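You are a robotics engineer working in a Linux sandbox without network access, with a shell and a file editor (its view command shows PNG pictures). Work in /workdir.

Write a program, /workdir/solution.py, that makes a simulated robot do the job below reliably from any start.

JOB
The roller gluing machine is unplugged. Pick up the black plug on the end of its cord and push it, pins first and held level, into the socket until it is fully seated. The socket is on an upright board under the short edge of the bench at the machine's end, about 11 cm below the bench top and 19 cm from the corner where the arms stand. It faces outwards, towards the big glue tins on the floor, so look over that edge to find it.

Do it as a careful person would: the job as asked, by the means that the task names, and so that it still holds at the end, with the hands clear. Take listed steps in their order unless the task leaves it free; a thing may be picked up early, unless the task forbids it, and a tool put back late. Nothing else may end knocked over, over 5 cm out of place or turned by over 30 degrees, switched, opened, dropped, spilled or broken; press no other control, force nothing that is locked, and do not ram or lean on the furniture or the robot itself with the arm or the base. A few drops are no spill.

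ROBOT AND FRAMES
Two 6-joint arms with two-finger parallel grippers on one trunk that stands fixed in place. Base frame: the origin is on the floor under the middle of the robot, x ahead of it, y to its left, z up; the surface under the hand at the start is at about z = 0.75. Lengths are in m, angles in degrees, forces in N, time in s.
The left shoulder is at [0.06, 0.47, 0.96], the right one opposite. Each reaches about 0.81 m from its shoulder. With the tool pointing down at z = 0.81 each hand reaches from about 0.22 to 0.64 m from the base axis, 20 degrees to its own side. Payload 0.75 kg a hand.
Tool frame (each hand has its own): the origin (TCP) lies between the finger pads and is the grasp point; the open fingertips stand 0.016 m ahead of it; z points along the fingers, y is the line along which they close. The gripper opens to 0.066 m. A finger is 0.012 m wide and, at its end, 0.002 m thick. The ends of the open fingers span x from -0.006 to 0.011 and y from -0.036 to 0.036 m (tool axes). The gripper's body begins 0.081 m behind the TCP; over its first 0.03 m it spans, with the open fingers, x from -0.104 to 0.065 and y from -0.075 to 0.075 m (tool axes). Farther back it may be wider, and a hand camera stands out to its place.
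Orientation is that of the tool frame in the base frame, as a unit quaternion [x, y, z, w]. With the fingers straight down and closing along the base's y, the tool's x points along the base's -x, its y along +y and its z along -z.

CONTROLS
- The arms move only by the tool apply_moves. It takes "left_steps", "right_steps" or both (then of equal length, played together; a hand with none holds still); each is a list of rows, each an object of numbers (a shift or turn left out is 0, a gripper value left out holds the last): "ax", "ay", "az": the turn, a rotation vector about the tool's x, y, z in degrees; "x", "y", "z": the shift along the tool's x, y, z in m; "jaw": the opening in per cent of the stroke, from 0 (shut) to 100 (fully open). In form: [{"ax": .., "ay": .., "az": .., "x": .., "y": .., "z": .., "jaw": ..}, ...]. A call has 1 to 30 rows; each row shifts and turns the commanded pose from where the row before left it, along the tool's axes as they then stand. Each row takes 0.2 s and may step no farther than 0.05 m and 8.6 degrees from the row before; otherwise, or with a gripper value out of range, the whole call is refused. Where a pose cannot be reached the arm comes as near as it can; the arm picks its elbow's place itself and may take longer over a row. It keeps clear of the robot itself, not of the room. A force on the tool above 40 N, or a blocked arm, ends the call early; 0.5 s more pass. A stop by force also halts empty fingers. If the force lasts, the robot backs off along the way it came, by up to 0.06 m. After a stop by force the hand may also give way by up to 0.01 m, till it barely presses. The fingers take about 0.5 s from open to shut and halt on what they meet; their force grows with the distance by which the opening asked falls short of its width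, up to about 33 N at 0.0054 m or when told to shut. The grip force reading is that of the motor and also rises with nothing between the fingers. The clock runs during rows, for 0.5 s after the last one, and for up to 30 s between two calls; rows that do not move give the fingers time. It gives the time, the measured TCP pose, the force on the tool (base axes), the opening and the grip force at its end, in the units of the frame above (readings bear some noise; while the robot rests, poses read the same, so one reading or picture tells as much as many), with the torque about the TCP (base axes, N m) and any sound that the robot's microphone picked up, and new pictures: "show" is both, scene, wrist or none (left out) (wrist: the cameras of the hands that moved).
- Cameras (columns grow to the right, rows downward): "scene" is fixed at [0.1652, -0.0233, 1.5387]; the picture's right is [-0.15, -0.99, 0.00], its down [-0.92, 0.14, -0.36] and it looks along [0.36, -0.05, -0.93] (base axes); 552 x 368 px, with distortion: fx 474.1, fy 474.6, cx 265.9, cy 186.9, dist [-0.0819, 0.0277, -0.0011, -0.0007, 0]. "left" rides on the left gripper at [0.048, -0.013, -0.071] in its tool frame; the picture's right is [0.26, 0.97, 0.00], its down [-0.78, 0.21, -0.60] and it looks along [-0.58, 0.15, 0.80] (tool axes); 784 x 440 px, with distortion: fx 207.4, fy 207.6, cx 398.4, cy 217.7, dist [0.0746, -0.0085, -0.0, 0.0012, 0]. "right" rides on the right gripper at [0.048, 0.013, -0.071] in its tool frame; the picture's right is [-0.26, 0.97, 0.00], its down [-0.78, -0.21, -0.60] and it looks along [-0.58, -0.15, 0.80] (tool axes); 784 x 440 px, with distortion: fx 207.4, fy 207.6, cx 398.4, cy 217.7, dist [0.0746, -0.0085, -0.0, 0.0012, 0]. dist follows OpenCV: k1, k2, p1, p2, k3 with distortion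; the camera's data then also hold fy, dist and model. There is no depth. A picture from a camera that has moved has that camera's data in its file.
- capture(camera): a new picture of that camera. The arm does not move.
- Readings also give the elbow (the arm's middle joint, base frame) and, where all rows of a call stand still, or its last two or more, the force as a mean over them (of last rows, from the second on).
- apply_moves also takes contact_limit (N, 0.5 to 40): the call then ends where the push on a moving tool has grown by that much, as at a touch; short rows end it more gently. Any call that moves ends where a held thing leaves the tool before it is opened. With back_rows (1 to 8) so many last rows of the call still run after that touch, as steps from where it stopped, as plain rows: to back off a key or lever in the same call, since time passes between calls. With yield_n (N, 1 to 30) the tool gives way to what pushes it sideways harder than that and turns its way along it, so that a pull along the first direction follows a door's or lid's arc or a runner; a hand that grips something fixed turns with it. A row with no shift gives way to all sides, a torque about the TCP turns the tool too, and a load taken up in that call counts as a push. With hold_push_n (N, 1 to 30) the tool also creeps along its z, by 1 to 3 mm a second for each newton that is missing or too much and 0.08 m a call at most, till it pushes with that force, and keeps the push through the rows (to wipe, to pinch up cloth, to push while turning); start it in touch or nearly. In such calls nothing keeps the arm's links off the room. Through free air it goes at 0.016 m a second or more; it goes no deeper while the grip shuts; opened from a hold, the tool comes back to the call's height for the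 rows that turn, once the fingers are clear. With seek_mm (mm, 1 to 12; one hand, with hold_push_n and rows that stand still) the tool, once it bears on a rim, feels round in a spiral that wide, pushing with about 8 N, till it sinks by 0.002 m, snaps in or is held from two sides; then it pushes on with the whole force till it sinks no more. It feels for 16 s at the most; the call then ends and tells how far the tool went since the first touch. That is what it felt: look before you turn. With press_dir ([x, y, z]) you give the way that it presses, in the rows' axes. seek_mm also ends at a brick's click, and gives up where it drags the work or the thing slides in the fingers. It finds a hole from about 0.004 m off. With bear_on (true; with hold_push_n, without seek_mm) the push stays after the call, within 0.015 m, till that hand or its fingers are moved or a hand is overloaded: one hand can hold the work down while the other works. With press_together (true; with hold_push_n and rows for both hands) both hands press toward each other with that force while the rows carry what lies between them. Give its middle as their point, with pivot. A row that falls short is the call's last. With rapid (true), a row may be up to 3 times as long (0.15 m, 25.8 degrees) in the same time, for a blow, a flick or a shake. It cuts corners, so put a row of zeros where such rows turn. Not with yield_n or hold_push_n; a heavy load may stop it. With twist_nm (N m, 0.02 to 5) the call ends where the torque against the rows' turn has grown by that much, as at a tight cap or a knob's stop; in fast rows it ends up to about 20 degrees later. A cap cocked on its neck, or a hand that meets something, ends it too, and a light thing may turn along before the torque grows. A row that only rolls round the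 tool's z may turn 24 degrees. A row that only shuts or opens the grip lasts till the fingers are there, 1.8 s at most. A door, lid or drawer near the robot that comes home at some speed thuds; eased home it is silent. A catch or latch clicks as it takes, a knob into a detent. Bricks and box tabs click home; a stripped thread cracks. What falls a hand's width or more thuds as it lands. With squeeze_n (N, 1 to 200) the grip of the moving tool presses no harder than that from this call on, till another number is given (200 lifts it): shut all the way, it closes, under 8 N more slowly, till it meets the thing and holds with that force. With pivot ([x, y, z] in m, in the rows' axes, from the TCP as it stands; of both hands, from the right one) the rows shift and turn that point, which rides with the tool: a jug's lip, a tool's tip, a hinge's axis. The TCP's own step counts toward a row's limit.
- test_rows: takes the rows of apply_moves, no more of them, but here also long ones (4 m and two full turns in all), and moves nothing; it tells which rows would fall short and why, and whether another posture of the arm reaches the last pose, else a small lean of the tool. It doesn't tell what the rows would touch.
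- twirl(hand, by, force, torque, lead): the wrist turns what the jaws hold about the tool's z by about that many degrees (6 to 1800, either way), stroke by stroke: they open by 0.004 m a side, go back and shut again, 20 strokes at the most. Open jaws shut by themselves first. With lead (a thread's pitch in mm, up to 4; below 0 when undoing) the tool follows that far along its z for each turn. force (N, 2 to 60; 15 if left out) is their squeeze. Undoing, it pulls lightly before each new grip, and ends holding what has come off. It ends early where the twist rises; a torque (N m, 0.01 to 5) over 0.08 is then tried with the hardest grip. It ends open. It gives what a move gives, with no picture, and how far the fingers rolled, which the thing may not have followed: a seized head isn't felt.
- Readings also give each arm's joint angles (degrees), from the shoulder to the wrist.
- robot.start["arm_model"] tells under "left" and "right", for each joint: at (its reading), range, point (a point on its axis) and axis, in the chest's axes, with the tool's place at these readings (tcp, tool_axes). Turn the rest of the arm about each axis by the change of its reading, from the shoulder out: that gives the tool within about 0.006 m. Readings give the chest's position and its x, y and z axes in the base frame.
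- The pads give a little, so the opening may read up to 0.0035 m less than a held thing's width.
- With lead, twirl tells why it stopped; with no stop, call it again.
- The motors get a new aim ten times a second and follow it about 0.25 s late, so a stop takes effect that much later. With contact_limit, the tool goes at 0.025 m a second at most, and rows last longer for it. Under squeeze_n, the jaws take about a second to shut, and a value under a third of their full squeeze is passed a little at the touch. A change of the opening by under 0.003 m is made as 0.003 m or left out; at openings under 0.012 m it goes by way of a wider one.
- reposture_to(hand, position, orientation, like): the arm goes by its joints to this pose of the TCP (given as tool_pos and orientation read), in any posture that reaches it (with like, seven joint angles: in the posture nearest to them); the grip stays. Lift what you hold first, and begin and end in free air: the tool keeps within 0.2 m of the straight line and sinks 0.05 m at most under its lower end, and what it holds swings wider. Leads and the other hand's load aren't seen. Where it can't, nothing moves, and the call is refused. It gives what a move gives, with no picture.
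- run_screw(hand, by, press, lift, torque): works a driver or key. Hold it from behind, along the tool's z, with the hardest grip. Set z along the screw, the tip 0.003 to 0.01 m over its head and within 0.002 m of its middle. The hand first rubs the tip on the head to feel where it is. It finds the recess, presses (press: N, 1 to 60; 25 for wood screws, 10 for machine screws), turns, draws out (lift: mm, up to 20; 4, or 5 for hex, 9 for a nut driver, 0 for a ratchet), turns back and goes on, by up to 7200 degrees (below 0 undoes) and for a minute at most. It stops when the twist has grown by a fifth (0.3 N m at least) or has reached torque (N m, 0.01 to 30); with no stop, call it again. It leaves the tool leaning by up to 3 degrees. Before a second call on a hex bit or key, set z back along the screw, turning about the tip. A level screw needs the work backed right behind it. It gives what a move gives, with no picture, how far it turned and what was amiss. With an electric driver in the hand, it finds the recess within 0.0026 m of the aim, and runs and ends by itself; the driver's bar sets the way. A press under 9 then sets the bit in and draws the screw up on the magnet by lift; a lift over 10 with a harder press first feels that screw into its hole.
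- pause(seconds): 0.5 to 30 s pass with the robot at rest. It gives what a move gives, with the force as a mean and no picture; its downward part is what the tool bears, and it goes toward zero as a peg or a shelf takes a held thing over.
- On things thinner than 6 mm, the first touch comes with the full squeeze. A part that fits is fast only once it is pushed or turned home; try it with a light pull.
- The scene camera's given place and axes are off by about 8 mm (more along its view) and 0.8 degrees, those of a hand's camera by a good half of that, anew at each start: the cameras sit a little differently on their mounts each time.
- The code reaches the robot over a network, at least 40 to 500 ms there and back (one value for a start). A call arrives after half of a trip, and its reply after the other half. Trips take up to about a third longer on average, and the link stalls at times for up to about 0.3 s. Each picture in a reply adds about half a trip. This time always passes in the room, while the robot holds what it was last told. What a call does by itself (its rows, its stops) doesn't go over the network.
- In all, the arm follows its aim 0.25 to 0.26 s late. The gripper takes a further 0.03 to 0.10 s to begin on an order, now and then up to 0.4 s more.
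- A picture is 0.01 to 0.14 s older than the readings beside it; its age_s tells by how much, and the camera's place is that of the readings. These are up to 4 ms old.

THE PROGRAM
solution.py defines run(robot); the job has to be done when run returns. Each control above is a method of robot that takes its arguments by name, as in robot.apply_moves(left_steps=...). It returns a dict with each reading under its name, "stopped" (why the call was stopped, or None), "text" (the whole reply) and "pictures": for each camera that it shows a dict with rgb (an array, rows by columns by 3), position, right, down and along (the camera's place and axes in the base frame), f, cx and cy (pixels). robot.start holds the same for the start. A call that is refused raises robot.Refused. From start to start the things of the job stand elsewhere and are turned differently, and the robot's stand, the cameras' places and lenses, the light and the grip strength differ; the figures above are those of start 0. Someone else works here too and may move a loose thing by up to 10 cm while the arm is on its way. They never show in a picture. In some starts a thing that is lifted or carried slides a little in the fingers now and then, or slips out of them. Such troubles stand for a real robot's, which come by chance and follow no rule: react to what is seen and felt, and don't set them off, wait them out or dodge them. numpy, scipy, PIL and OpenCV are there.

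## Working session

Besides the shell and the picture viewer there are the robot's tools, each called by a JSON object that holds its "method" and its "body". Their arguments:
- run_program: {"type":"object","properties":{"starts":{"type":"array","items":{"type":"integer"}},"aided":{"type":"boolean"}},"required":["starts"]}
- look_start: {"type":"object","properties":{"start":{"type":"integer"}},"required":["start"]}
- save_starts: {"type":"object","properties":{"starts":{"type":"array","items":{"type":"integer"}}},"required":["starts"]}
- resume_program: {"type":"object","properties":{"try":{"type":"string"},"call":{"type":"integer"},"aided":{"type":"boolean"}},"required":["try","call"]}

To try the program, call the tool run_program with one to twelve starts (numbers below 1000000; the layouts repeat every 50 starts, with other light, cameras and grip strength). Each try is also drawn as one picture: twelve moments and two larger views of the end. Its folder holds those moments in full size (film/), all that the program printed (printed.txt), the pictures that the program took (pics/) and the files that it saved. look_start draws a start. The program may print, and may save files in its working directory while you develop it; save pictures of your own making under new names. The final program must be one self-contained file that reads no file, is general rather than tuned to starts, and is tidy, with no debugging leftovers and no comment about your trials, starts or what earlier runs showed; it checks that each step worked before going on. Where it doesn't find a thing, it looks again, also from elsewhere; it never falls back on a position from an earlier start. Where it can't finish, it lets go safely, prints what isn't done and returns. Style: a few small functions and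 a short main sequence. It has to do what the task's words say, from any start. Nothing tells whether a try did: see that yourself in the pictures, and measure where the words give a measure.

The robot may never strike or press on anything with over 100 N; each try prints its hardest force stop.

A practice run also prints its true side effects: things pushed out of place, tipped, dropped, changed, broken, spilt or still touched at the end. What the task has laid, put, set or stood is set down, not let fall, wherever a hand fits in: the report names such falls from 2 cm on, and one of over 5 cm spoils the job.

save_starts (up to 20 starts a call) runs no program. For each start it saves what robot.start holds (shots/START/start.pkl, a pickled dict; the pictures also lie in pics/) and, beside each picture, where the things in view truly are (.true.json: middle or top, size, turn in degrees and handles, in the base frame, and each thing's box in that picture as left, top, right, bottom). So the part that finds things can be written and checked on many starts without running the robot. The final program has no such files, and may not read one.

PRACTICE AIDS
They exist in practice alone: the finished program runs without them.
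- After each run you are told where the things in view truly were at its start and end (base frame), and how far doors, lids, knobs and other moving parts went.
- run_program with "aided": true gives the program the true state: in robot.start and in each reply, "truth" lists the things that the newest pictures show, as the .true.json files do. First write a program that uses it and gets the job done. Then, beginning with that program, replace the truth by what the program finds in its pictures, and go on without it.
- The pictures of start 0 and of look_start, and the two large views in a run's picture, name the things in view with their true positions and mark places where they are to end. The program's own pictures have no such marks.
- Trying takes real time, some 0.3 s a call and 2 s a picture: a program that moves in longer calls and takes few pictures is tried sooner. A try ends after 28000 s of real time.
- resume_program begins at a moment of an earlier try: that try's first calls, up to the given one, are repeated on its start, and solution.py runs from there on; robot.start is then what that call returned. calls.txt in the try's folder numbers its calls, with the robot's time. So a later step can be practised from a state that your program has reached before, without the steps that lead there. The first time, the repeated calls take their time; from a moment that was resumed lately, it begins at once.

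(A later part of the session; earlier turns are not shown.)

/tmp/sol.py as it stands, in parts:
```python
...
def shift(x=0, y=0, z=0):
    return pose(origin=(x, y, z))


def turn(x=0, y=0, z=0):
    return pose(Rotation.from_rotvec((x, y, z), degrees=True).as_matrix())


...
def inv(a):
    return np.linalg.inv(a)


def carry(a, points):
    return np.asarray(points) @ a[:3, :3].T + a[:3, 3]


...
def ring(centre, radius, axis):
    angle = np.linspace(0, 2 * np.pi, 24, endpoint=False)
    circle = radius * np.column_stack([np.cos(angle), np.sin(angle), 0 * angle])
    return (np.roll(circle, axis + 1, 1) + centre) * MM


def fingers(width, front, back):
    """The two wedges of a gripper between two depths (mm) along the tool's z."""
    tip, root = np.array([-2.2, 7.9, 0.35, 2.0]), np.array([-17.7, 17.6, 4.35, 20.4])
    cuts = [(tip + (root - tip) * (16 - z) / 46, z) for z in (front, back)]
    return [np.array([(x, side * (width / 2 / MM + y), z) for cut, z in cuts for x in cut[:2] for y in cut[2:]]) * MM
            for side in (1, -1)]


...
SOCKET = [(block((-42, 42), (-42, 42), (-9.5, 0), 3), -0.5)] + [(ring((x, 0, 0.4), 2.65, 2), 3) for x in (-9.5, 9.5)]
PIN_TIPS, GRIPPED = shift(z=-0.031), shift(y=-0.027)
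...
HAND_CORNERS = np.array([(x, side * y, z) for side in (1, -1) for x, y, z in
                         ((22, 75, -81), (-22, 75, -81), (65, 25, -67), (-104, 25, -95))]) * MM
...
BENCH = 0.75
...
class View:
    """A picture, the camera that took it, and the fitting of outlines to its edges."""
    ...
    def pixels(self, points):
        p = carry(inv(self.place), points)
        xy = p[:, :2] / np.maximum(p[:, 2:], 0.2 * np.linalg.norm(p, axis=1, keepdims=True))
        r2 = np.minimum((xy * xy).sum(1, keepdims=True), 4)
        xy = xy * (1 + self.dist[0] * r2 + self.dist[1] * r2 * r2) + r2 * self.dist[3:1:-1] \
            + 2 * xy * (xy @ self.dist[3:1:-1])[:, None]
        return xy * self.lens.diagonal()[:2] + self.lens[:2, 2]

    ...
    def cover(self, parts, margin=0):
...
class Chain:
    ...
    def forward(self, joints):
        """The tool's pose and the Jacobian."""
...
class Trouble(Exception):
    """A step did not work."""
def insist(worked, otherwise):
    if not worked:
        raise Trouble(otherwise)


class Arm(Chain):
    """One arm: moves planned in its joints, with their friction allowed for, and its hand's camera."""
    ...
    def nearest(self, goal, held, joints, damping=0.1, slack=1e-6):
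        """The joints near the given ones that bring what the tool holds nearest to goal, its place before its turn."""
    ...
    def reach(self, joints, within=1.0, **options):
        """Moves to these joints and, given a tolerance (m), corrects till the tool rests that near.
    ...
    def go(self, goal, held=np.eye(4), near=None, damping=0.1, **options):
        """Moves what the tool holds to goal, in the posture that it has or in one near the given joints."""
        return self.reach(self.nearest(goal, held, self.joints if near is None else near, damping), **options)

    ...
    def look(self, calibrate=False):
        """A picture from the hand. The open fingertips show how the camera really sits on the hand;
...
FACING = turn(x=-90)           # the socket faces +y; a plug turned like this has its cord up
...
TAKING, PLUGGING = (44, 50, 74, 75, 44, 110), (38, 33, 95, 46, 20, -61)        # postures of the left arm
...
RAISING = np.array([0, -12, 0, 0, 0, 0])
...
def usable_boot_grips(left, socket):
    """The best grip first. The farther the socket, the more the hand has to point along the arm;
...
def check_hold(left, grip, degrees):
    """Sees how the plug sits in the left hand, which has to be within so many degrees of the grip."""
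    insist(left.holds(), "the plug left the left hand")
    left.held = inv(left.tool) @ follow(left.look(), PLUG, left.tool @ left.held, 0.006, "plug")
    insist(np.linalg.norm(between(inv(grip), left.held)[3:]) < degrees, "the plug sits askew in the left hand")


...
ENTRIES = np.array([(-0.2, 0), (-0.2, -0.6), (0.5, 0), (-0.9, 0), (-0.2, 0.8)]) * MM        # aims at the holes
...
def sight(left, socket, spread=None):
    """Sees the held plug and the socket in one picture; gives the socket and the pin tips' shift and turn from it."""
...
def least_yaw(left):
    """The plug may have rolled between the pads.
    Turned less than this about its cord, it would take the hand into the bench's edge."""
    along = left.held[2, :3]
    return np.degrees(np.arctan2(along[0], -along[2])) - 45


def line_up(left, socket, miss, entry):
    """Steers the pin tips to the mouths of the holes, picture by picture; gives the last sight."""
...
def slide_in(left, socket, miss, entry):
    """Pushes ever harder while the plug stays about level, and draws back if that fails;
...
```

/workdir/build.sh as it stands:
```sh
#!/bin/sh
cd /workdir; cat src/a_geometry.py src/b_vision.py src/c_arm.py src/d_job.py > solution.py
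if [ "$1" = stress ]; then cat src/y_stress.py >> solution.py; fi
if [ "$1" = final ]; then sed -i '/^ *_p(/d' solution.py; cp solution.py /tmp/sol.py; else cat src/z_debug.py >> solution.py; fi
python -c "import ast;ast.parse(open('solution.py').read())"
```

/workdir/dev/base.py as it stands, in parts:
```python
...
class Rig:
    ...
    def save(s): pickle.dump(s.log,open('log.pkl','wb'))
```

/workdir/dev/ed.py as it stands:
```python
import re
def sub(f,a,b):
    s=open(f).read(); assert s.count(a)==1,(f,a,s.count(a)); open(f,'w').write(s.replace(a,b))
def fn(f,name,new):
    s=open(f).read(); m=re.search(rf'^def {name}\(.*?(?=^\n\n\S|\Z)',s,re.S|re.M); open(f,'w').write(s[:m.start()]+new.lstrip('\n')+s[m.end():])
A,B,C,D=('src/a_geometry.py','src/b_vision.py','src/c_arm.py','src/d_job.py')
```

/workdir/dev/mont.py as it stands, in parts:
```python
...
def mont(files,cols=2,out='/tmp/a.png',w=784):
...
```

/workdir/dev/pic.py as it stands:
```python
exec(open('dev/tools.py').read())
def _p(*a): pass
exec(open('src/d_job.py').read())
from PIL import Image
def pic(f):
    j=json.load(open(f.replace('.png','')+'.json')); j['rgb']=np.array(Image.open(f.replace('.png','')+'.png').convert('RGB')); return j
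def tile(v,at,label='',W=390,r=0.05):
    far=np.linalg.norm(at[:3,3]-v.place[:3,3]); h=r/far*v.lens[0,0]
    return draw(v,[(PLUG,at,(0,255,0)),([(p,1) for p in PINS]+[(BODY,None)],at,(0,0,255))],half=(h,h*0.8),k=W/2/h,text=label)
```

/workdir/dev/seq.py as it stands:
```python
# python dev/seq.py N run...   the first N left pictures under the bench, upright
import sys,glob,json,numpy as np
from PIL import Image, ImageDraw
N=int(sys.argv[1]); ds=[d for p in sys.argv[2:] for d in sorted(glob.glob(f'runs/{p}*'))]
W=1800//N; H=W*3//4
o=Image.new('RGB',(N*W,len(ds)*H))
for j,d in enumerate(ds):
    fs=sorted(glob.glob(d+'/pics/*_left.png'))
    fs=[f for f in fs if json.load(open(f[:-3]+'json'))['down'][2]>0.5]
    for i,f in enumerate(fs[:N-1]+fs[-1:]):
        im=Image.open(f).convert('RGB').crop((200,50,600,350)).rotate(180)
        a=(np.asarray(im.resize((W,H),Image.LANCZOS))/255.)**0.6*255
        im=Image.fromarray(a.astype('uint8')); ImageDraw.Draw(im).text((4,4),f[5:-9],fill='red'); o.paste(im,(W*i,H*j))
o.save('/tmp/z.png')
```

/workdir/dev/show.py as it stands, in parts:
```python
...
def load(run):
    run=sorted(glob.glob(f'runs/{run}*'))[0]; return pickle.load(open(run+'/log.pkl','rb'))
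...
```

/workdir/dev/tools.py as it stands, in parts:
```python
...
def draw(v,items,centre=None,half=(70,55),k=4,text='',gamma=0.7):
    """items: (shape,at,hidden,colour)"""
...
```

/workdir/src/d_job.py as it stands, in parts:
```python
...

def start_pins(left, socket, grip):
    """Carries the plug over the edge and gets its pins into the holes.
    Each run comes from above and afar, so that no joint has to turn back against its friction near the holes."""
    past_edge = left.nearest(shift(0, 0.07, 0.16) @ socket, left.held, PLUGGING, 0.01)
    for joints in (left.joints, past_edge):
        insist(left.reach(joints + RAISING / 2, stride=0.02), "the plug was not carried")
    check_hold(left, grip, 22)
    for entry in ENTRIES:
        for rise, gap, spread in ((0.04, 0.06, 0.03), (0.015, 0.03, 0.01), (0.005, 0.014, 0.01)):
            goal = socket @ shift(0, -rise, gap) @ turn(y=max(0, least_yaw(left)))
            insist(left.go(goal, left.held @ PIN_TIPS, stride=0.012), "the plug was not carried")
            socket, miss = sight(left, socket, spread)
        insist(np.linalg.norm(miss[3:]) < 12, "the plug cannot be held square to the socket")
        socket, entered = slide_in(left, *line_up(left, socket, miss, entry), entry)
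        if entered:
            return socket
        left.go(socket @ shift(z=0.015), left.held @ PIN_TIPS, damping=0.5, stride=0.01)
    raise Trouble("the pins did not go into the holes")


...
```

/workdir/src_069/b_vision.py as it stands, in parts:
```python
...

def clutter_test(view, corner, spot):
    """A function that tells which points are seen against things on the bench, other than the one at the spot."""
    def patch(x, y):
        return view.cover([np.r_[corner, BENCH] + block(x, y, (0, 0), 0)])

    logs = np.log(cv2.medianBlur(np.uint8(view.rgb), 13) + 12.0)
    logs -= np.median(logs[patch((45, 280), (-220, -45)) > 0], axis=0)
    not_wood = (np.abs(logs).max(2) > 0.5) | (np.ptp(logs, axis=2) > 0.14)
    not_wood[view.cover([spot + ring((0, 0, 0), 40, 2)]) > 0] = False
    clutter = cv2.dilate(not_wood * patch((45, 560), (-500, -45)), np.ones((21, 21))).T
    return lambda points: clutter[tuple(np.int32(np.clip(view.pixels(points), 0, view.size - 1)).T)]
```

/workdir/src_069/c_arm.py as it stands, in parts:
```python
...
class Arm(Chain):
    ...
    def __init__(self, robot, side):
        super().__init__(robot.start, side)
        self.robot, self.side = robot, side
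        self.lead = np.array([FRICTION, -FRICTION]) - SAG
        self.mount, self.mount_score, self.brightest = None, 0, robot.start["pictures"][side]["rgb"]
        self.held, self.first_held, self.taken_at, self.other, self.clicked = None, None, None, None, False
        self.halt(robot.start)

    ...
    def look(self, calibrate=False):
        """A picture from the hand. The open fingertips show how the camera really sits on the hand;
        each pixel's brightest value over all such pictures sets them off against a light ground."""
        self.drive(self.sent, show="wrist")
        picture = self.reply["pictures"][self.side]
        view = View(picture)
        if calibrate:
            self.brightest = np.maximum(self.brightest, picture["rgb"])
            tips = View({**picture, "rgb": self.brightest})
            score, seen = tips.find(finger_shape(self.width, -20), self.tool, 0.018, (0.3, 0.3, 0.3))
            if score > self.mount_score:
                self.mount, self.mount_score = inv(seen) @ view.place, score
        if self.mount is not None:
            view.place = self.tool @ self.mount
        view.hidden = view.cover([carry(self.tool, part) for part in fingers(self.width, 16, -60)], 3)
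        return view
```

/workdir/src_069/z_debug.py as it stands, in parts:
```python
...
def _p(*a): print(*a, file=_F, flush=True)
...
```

{"method": "resume_program", "body": {"try": "071_start620", "call": 52}}

```text
start 620: the program ran to its end; ended at 123 s after 14 calls; force stops 0; side effects: gluer plug is still touched; gluer cord is still touched; picture: runs/075_start620/film.png
truly, at the start (base frame, m): roller gluing machine plug middle [0.31, -0.077, 0.769], turned -84.0 degrees; socket middle [0.43, -0.002, 0.64], turned -180.0 degrees; wooden mallet middle [0.694, -0.316, 0.804], turned 151.0 degrees; white work tray middle [0.565, -0.385, 0.765], turned 90.0 degrees; tangle of rubber bands middle [0.659, -0.285, 0.769], turned 105.0 degrees; tangle of rubber bands middle [0.637, -0.204, 0.769], turned 105.0 degrees; glue pot lid middle [0.72, -0.409, 0.834], turned 90.0 degrees; tangle of rubber bands middle [0.615, -0.12, 0.769], turned 105.0 degrees; rubber band tin middle [0.666, -0.195, 0.769], turned 105.0 degrees; tangle of rubber bands middle [0.717, -0.269, 0.769], turned 105.0 degrees; tangle of rubber bands middle [0.695, -0.187, 0.769], turned 105.0 degrees; yellow glue pot middle [0.72, -0.409, 0.793], turned 90.0 degrees; yellow pull ring middle [0.671, -0.459, 0.752], turned 98.0 degrees; roller gluing machine cord middle [0.501, -0.002, 0.67]; tangle of rubber bands middle [0.673, -0.105, 0.769], turned 105.0 degrees; batch card middle [0.552, -0.57, 0.759], turned 99.0 degrees
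truly, at the end (base frame, m): roller gluing machine plug middle [0.429, 0.047, 0.643], turned 0.0 degrees; socket middle [0.43, -0.002, 0.64], turned -180.0 degrees; roller gluing machine cord middle [0.559, 0.026, 0.628]; tangle of rubber bands middle [0.615, -0.12, 0.769], turned 105.0 degrees; tangle of rubber bands middle [0.673, -0.105, 0.769], turned 105.0 degrees; white work tray middle [0.565, -0.385, 0.765], turned 90.0 degrees; tangle of rubber bands middle [0.637, -0.204, 0.769], turned 105.0 degrees; batch card middle [0.552, -0.57, 0.759], turned 99.0 degrees; glued block of batch cards middle [0.548, -0.575, 0.755], turned 92.0 degrees; rubber band tin middle [0.666, -0.195, 0.769], turned 105.0 degrees; tangle of rubber bands middle [0.695, -0.187, 0.769], turned 105.0 degrees; wooden mallet middle [0.694, -0.316, 0.804], turned 151.0 degrees; rubber stamp middle [0.545, -0.7, 0.79], turned 90.0 degrees; yellow pull ring middle [0.671, -0.459, 0.752], turned 98.0 degrees; glue pot lid middle [0.72, -0.409, 0.834], turned 90.0 degrees; tangle of rubber bands middle [0.659, -0.285, 0.769], turned 105.0 degrees
```

```bash
cd /workdir && python dev/seq.py 8 $(ls runs | tail -1)
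```

```text
(no output)
```

View /tmp/z.png

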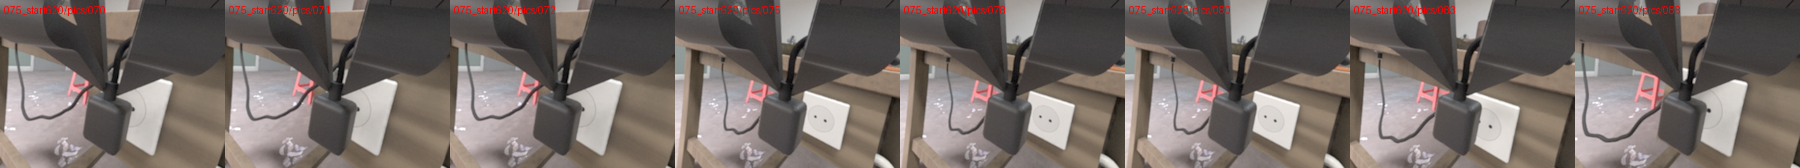

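```bash
cd /workdir && cat dev/tools.py | head -20; cat > dev/descent.py <<'E'
exec(open('dev/pic.py').read())
S=pickle.load(open('shots/620/start.pkl','rb'))
class R: start=S
left=Arm(R,'left')
for sx in (.43,.48,.53):
  for sy in (-.041,.009,.059):
    socket=shift(sx,sy,.64)@FACING; grip=usable_boot_grips(left,socket)[0]; held=inv(grip)
    for name,y0,way in (('old',0.07,[(0.04,0.06)]),('new',0.06,[(0.05,0.03)])):
        q=left.nearest(shift(0,y0,0.16)@socket,held,PLUGGING,0.01)+RAISING/2; P=[];C=[]
        for rise,gap in way:
            q2=left.nearest(shift(0,gap,rise)@socket,held@PIN_TIPS,q)
            for j in np.linspace(q,q2,9):
                T=left.forward(j)[0]; P.append((T@held@PIN_TIPS)[:3,3]-socket[:3,3]); c=carry(T,HAND_CORNERS)
                C.append(np.maximum(c[:,1]-(sy-0.009),c[:,2]-BENCH).min())
            q=q2
        P=np.array(P)*1000; print(sx,sy,name,' '.join(f'{p[2]:.0f}:{p[1]:.0f}' for p in P),'hand clear',round(min(C)*1000))
E
python dev/descent.py
```

```text
import glob,json,pickle,sys
exec(open('src/a_geometry.py').read()); exec(open('src/b_vision.py').read())
sys.path.insert(0,'dev'); from mont import mont
np.set_printoptions(precision=4,suppress=True,linewidth=200)
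def tool(r,h): return pose(Rotation.from_quat(r[h+'_orientation']).as_matrix(),r[h+'_tool_pos'])
def truth(r,name='roller gluing machine plug'):
    for t in r.get('truth') or []:
        if t['name']==name: return t
def draw(v,items,centre=None,half=(70,55),k=4,text='',gamma=0.7):
    """items: (shape,at,hidden,colour)"""
    if centre is None: centre=v.pixels([items[0][1][:3,3]])[0]
    M=np.float32([[k,0,k*(half[0]-centre[0])],[0,k,k*(half[1]-centre[1])]])
    im=cv2.warpAffine(v.rgb[...,::-1],M,(int(2*half[0]*k),int(2*half[1]*k)),flags=cv2.INTER_CUBIC)
    im=np.ascontiguousarray((255*(np.clip(im,0,255)/255)**gamma).astype('u1'))
    for shape,at,col in items:
        P,n,s=v.outline(shape,at)
        if len(P):
            for u in v.pixels(carry(at,P))@M[:,:2].T+M[:,2]: cv2.circle(im,(int(round(u[0]*8)),int(round(u[1]*8))),6,col,-1,cv2.LINE_AA,3)
    cv2.putText(im,text,(4,14),0,0.45,(0,255,255),1); return im
def ypr(T):
0.43 -0.041 old 223:29 201:30 178:31 156:34 133:37 109:41 86:47 63:53 40:60 hand clear 81
0.43 -0.041 new 224:19 203:18 182:17 160:17 139:18 117:20 94:22 72:26 50:30 hand clear 59
0.43 0.009 old 219:30 197:31 175:33 152:35 130:39 108:43 85:48 63:53 40:60 hand clear 85
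0.43 0.009 new 220:20 200:18 179:18 158:18 137:19 115:20 94:23 72:26 50:30 hand clear 62
0.43 0.059 old 215:31 193:32 171:34 149:36 127:40 105:44 84:48 62:54 40:60 hand clear 89
0.43 0.059 new 216:20 196:19 176:19 155:19 134:20 114:21 92:23 71:26 50:30 hand clear 63
0.48 -0.041 old 227:30 204:31 181:32 157:34 134:38 111:42 87:47 64:53 40:60 hand clear 85
0.48 -0.041 new 227:20 206:18 184:18 162:18 140:19 118:20 95:23 73:26 50:30 hand clear 62
0.48 0.009 old 223:31 200:31 178:33 155:36 132:39 109:43 86:48 63:53 40:60 hand clear 87
0.48 0.009 new 223:21 203:19 181:18 160:18 138:19 117:21 95:23 72:26 50:30 hand clear 61
0.48 0.059 old 219:32 197:33 175:34 152:37 130:40 108:44 85:49 63:54 40:60 hand clear 89
0.48 0.059 new 220:21 199:20 179:19 158:19 137:20 115:21 94:24 72:26 50:30 hand clear 63
0.53 -0.041 old 230:30 207:32 183:34 159:37 135:40 111:44 87:49 64:54 40:60 hand clear 71
0.53 -0.041 new 231:20 209:19 186:19 164:19 141:20 118:21 96:24 73:26 50:30 hand clear 52
0.53 0.009 old 226:31 203:32 180:34 157:36 134:39 111:43 87:48 64:54 40:60 hand clear 88
0.53 0.009 new 227:21 206:20 184:19 162:19 140:20 118:22 95:24 73:26 50:30 hand clear 63
0.53 0.059 old 223:32 200:33 178:35 155:38 132:41 109:44 86:49 63:54 40:60 hand clear 89
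0.53 0.059 new 223:22 203:21 181:20 160:20 138:21 116:22 94:24 72:27 50:30 hand clear 64
```

```bash
cd /workdir && cat > dev/crossing.py <<'E'
exec(open('dev/pic.py').read())
import os
def view(e):
    v=View(e['picture']); v.place=e['place']; v.hidden=np.unpackbits(e['hidden'])[:v.grey.size].reshape(v.grey.shape); return v
def cord_across(view, socket, R=36):
    face = view.cover([carry(socket, ring((0, 0, 0), R, 2))])
    face = face > view.hidden | view.cover([carry(socket, hole) for hole, _ in SOCKET[1:]], 2)
    g=view.grey[face]
    return face, face & (view.grey < 0.4 * np.percentile(g, 80))
res=[]
for f in [f for p in sys.argv[1:] for f in sorted(glob.glob(f'runs/{p}*/log.pkl'))]:
    L=[e for e in pickle.load(open(f,'rb')) if e['who'].endswith('sight>follow') and e['name']=='socket' and len(e['args'][0])==2]
    for k,e in enumerate(L):
        v=view(e); face,dark=cord_across(v,e['at'])
        far=np.linalg.norm(e['at'][:3,3]-v.place[:3,3]); mm2=(far/v.lens[0,0]*1000)**2
        v.rgb[face&~dark]*=(0.8,1,0.8); v.rgb[dark]=(255,0,0)
        res.append((dark.sum()/face.sum(),k%3,f[5:-8],face.sum(),draw(v,[],centre=v.pixels([e['at'][:3,3]])[0],half=(75,75),k=1.5,text=f'{f[5:-8]} {k} {dark.sum()/face.sum():.3f}')))
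I=[]
for k in range(3):
    r=sorted([x for x in res if x[1]==k],key=lambda x:-x[0]); print(k,len(r),[(round(x[0],3),x[2]) for x in r[:6]],'min face',min(x[3] for x in r)); I+=[x[4] for x in r[:8]]
mont(I,8,w=225)
E
python dev/crossing.py 06 07; cat dev/mont.py
```

```text
0 43 [(np.float64(0.124), '074_start620'), (np.float64(0.001), '075_start620'), (np.float64(0.0), '062_start309'), (np.float64(0.0), '062_start379'), (np.float64(0.0), '063_start309'), (np.float64(0.0), '063_start409')] min face 2177
1 42 [(np.float64(0.175), '074_start620'), (np.float64(0.0), '062_start309'), (np.float64(0.0), '062_start379'), (np.float64(0.0), '063_start309'), (np.float64(0.0), '063_start409'), (np.float64(0.0), '065_start315')] min face 2936
2 42 [(np.float64(0.012), '070_start604'), (np.float64(0.009), '070_start608'), (np.float64(0.004), '070_start607'), (np.float64(0.001), '065_start324'), (np.float64(0.001), '070_start611'), (np.float64(0.001), '070_start606')] min face 2995
import sys,cv2,numpy as np,glob
def mont(files,cols=2,out='/tmp/a.png',w=784):
    I=[]
    for f in files:
        i=cv2.imread(f) if isinstance(f,str) else f
        i=cv2.resize(i,(w,int(i.shape[0]*w/i.shape[1])),interpolation=cv2.INTER_CUBIC)
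        if isinstance(f,str): cv2.putText(i,'/'.join(f.split('/')[-3::2]),(5,15),0,0.5,(0,255,255),1)
        I.append(i)
    h=max(i.shape[0] for i in I)
    I=[np.pad(i,((0,h-i.shape[0]),(0,0),(0,0))) for i in I]
    while len(I)%cols: I.append(np.zeros_like(I[0]))
    cv2.imwrite(out,np.vstack([np.hstack(I[k:k+cols]) for k in range(0,len(I),cols)]))
if __name__=='__main__':
    mont(sys.argv[3:],int(sys.argv[1]),w=int(sys.argv[2]))
```

View /tmp/a.png

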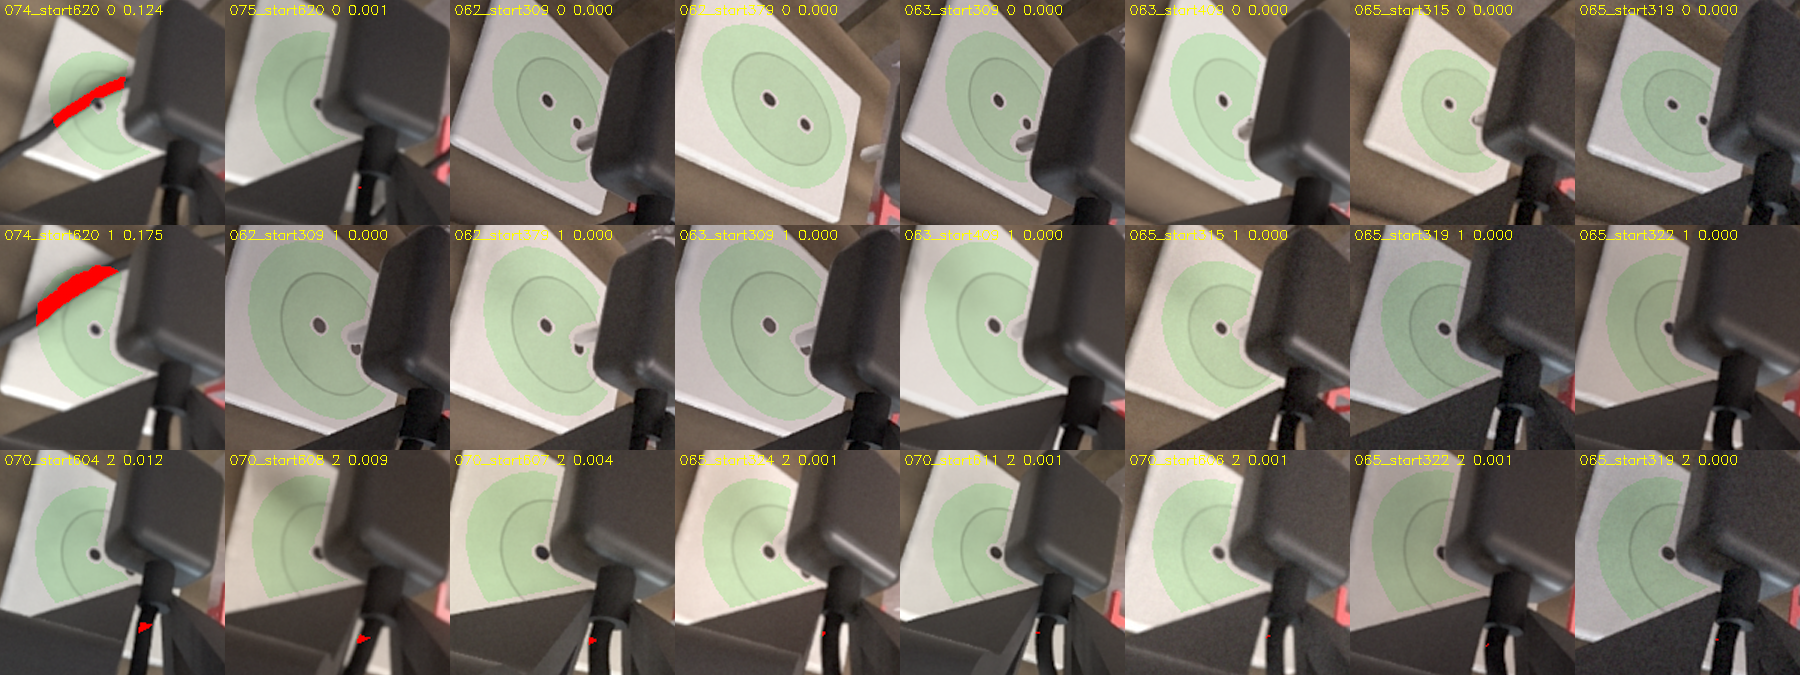

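```bash
cd /workdir && cp -r src src_071 && python - <<'E'
exec(open('dev/ed.py').read())
sub(B,'''def clutter_test(''','''def cord_across(view, socket):
    """Whether something dark lies across the middle of the socket's face, where the plug has to sit."""
    holes = view.cover([carry(socket, hole) for hole, _ in SOCKET[1:]], 2)
    grey = view.grey[view.cover([carry(socket, ring((0, 0, 0), 32, 2))]) > (view.hidden | holes)]
    return grey.size > 0 and np.mean(grey < 0.4 * np.percentile(grey, 80)) > 0.04


def clutter_test(''')
sub(C,'''        self.held, self.first_held, self.taken_at, self.other, self.clicked = None, None, None, None, False
''','''        self.held, self.first_held, self.taken_at, self.clicked = None, None, None, False
        self.other, self.last_view = None, None
''')
sub(C,'''fingers(self.width, 16, -60)], 3)
        return view''','''fingers(self.width, 16, -60)], 3)
        self.last_view = view
        return view''')
fn(D,'start_pins','''
def bring(left, socket, rise, gap):
    """Takes the pin tips to a height over the holes and a distance from the socket's face."""
    goal = shift(0, gap, rise) @ socket @ turn(y=max(0, least_yaw(left)))
    insist(left.go(goal, left.held @ PIN_TIPS, stride=0.012), "the plug was not carried")


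def approach(left, socket):
    """Comes from above and afar, so that no joint has to turn back against its friction near the holes; gives the last
    sight. If the cord lies across the socket, it goes round and down close by the bench's edge, to brush it aside."""
    for _ in range(4):
        for rise, gap, spread in ((0.04, 0.06, 0.03), (0.015, 0.03, 0.01), (0.005, 0.014, 0.01)):
            bring(left, socket, rise, gap)
            socket, miss = sight(left, socket, spread)
            _p('   cord', cord_across(left.last_view, socket))
        if not cord_across(left.last_view, socket):
            insist(np.linalg.norm(miss[3:]) < 12, "the plug cannot be held square to the socket")
            return socket, miss
        for rise, gap in ((0.04, 0.11), (0.2, 0.1), (0.2, 0.015), (0.06, 0.012)):
            bring(left, socket, rise, gap)
    raise Trouble("the cord lies across the socket")


def start_pins(left, socket, grip):
    """Carries the plug down close by the bench's edge, which keeps a loop of cord back, and gets its pins in."""
    past_edge = left.nearest(shift(0, 0.063, 0.16) @ socket, left.held, PLUGGING, 0.01)
    for joints in (left.joints, past_edge):
        insist(left.reach(joints + RAISING / 2, stride=0.02), "the plug was not carried")
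    check_hold(left, grip, 22)
    bring(left, socket, 0.06, 0.03)
    for entry in ENTRIES:
        socket, miss = line_up(left, *approach(left, socket), entry)
        socket, entered = slide_in(left, socket, miss, entry)
        if entered:
            return socket
        left.go(socket @ shift(z=0.015), left.held @ PIN_TIPS, damping=0.5, stride=0.01)
    raise Trouble("the pins did not go into the holes")
''')
E
awk 'length>120' src/[a-d]_*.py
cat > /tmp/body2.py <<'E'
    left.sent = left.joints + (0.1, 0.6, -0.4, 0, 0, 0)
    check_hold(left, grip, 15)
    past_edge = left.nearest(shift(0, 0.08, 0.16) @ socket, left.held, PLUGGING, 0.01)
    for joints in (left.joints, past_edge): left.reach(joints + RAISING / 2, stride=0.02)
    for k in range(2):
        for rise, gap, spread in ((0.04, 0.06, 0.03), (0.015, 0.03, 0.01), (0.005, 0.014, 0.01)):
            bring(left, socket, rise, gap)
            socket, miss = sight(left, socket, spread)
            print(cord_across(left.last_view, socket), end=' ')
        for rise, gap in ((0.04, 0.11), (0.2, 0.1), (0.2, 0.015), (0.06, 0.012))[:4 - 4 * k]:
            bring(left, socket, rise, gap); left.look()
E
python dev/resume.py 620 072_start620 /tmp/body2.py
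cat > dev/seq2.py <<'E'
import sys,glob,json,numpy as np
from PIL import Image, ImageDraw
fs=[f for p in sys.argv[2:] for f in sorted(glob.glob(f'runs/{p}*/pics/*_left.png')) if json.load(open(f[:-3]+'json'))['down'][2]>0.5]
N=int(sys.argv[1]); W=1600//N; H=W*3//4
o=Image.new('RGB',(N*W,(len(fs)+N-1)//N*H))
for i,f in enumerate(fs):
    im=Image.open(f).convert('RGB').crop((160,20,640,380)).rotate(180)
    a=(np.asarray(im.resize((W,H),Image.LANCZOS))/255.)**0.6*255
    im=Image.fromarray(a.astype('uint8')); ImageDraw.Draw(im).text((4,4),f[5:-9],fill='red'); o.paste(im,(W*(i%N),H*(i//N)))
o.save('/tmp/z.png')
E
```

```text
(no output)
```

{"method": "resume_program", "body": {"try": "071_start620", "call": 42}}

```text
start 620: the program ran to its end; ended at 122 s after 23 calls; force stops 0; side effects: gluer plug is still touched; gluer cord is still touched; picture: runs/076_start620/film.png
truly, at the start (base frame, m): roller gluing machine plug middle [0.31, -0.077, 0.769], turned -84.0 degrees; socket middle [0.43, -0.002, 0.64], turned -180.0 degrees; wooden mallet middle [0.694, -0.316, 0.804], turned 151.0 degrees; white work tray middle [0.565, -0.385, 0.765], turned 90.0 degrees; tangle of rubber bands middle [0.659, -0.285, 0.769], turned 105.0 degrees; tangle of rubber bands middle [0.637, -0.204, 0.769], turned 105.0 degrees; glue pot lid middle [0.72, -0.409, 0.834], turned 90.0 degrees; tangle of rubber bands middle [0.615, -0.12, 0.769], turned 105.0 degrees; rubber band tin middle [0.666, -0.195, 0.769], turned 105.0 degrees; tangle of rubber bands middle [0.717, -0.269, 0.769], turned 105.0 degrees; tangle of rubber bands middle [0.695, -0.187, 0.769], turned 105.0 degrees; yellow glue pot middle [0.72, -0.409, 0.793], turned 90.0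 degrees; yellow pull ring middle [0.671, -0.459, 0.752], turned 98.0 degrees; roller gluing machine cord middle [0.501, -0.002, 0.67]; tangle of rubber bands middle [0.673, -0.105, 0.769], turned 105.0 degrees; batch card middle [0.552, -0.57, 0.759], turned 99.0 degrees
truly, at the end (base frame, m): roller gluing machine plug middle [0.427, 0.047, 0.642], turned -1.0 degrees; socket middle [0.43, -0.002, 0.64], turned -180.0 degrees; roller gluing machine cord middle [0.552, 0.023, 0.643]; tangle of rubber bands middle [0.615, -0.12, 0.769], turned 105.0 degrees; tangle of rubber bands middle [0.673, -0.105, 0.769], turned 105.0 degrees; white work tray middle [0.565, -0.385, 0.765], turned 90.0 degrees; tangle of rubber bands middle [0.637, -0.204, 0.769], turned 105.0 degrees; batch card middle [0.552, -0.57, 0.759], turned 99.0 degrees; glued block of batch cards middle [0.548, -0.575, 0.755], turned 92.0 degrees; rubber band tin middle [0.666, -0.195, 0.769], turned 105.0 degrees; tangle of rubber bands middle [0.695, -0.187, 0.769], turned 105.0 degrees; wooden mallet middle [0.694, -0.316, 0.804], turned 151.0 degrees; rubber stamp middle [0.545, -0.7, 0.79], turned 90.0 degrees; yellow pull ring middle [0.671, -0.459, 0.752], turned 98.0 degrees; glue pot lid middle [0.72, -0.409, 0.834], turned 90.0 degrees; tangle of rubber bands middle [0.659, -0.285, 0.769], turned 105.0 degrees
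True True False False False False
```

```bash
cd /workdir && python dev/seq2.py 5 $(ls runs | tail -1)
```

```text
(no output)
```

View /tmp/z.png

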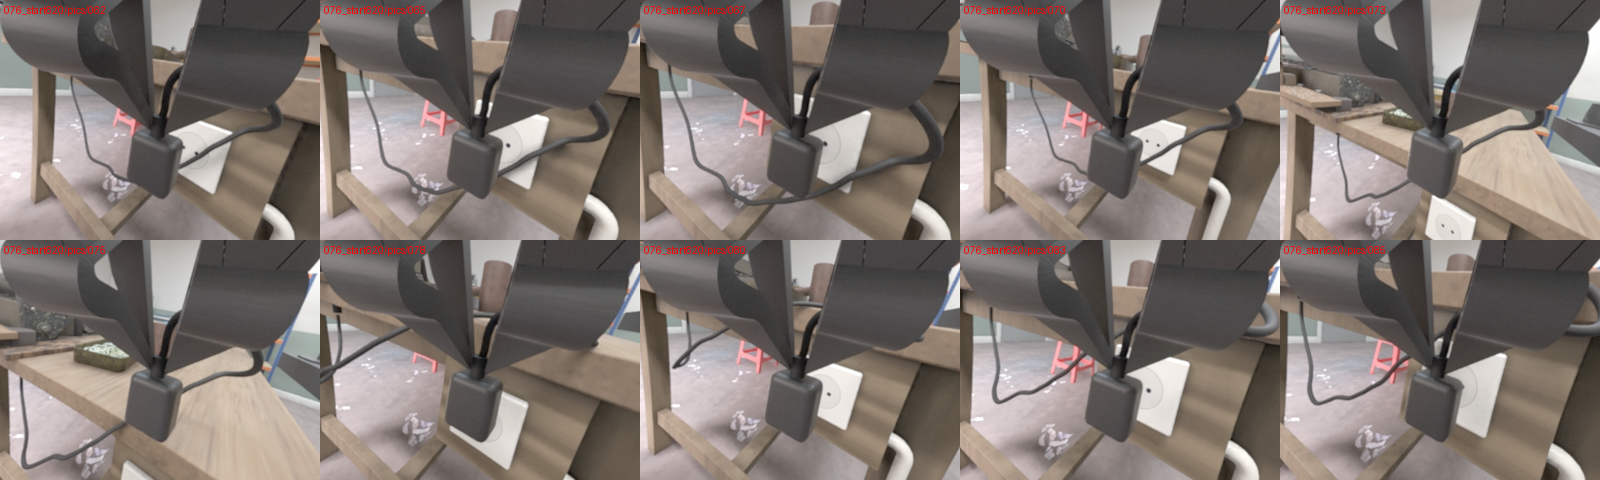

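```bash
cd /workdir && ./build.sh && cp -r src src_077
```

```text
(no output)
```

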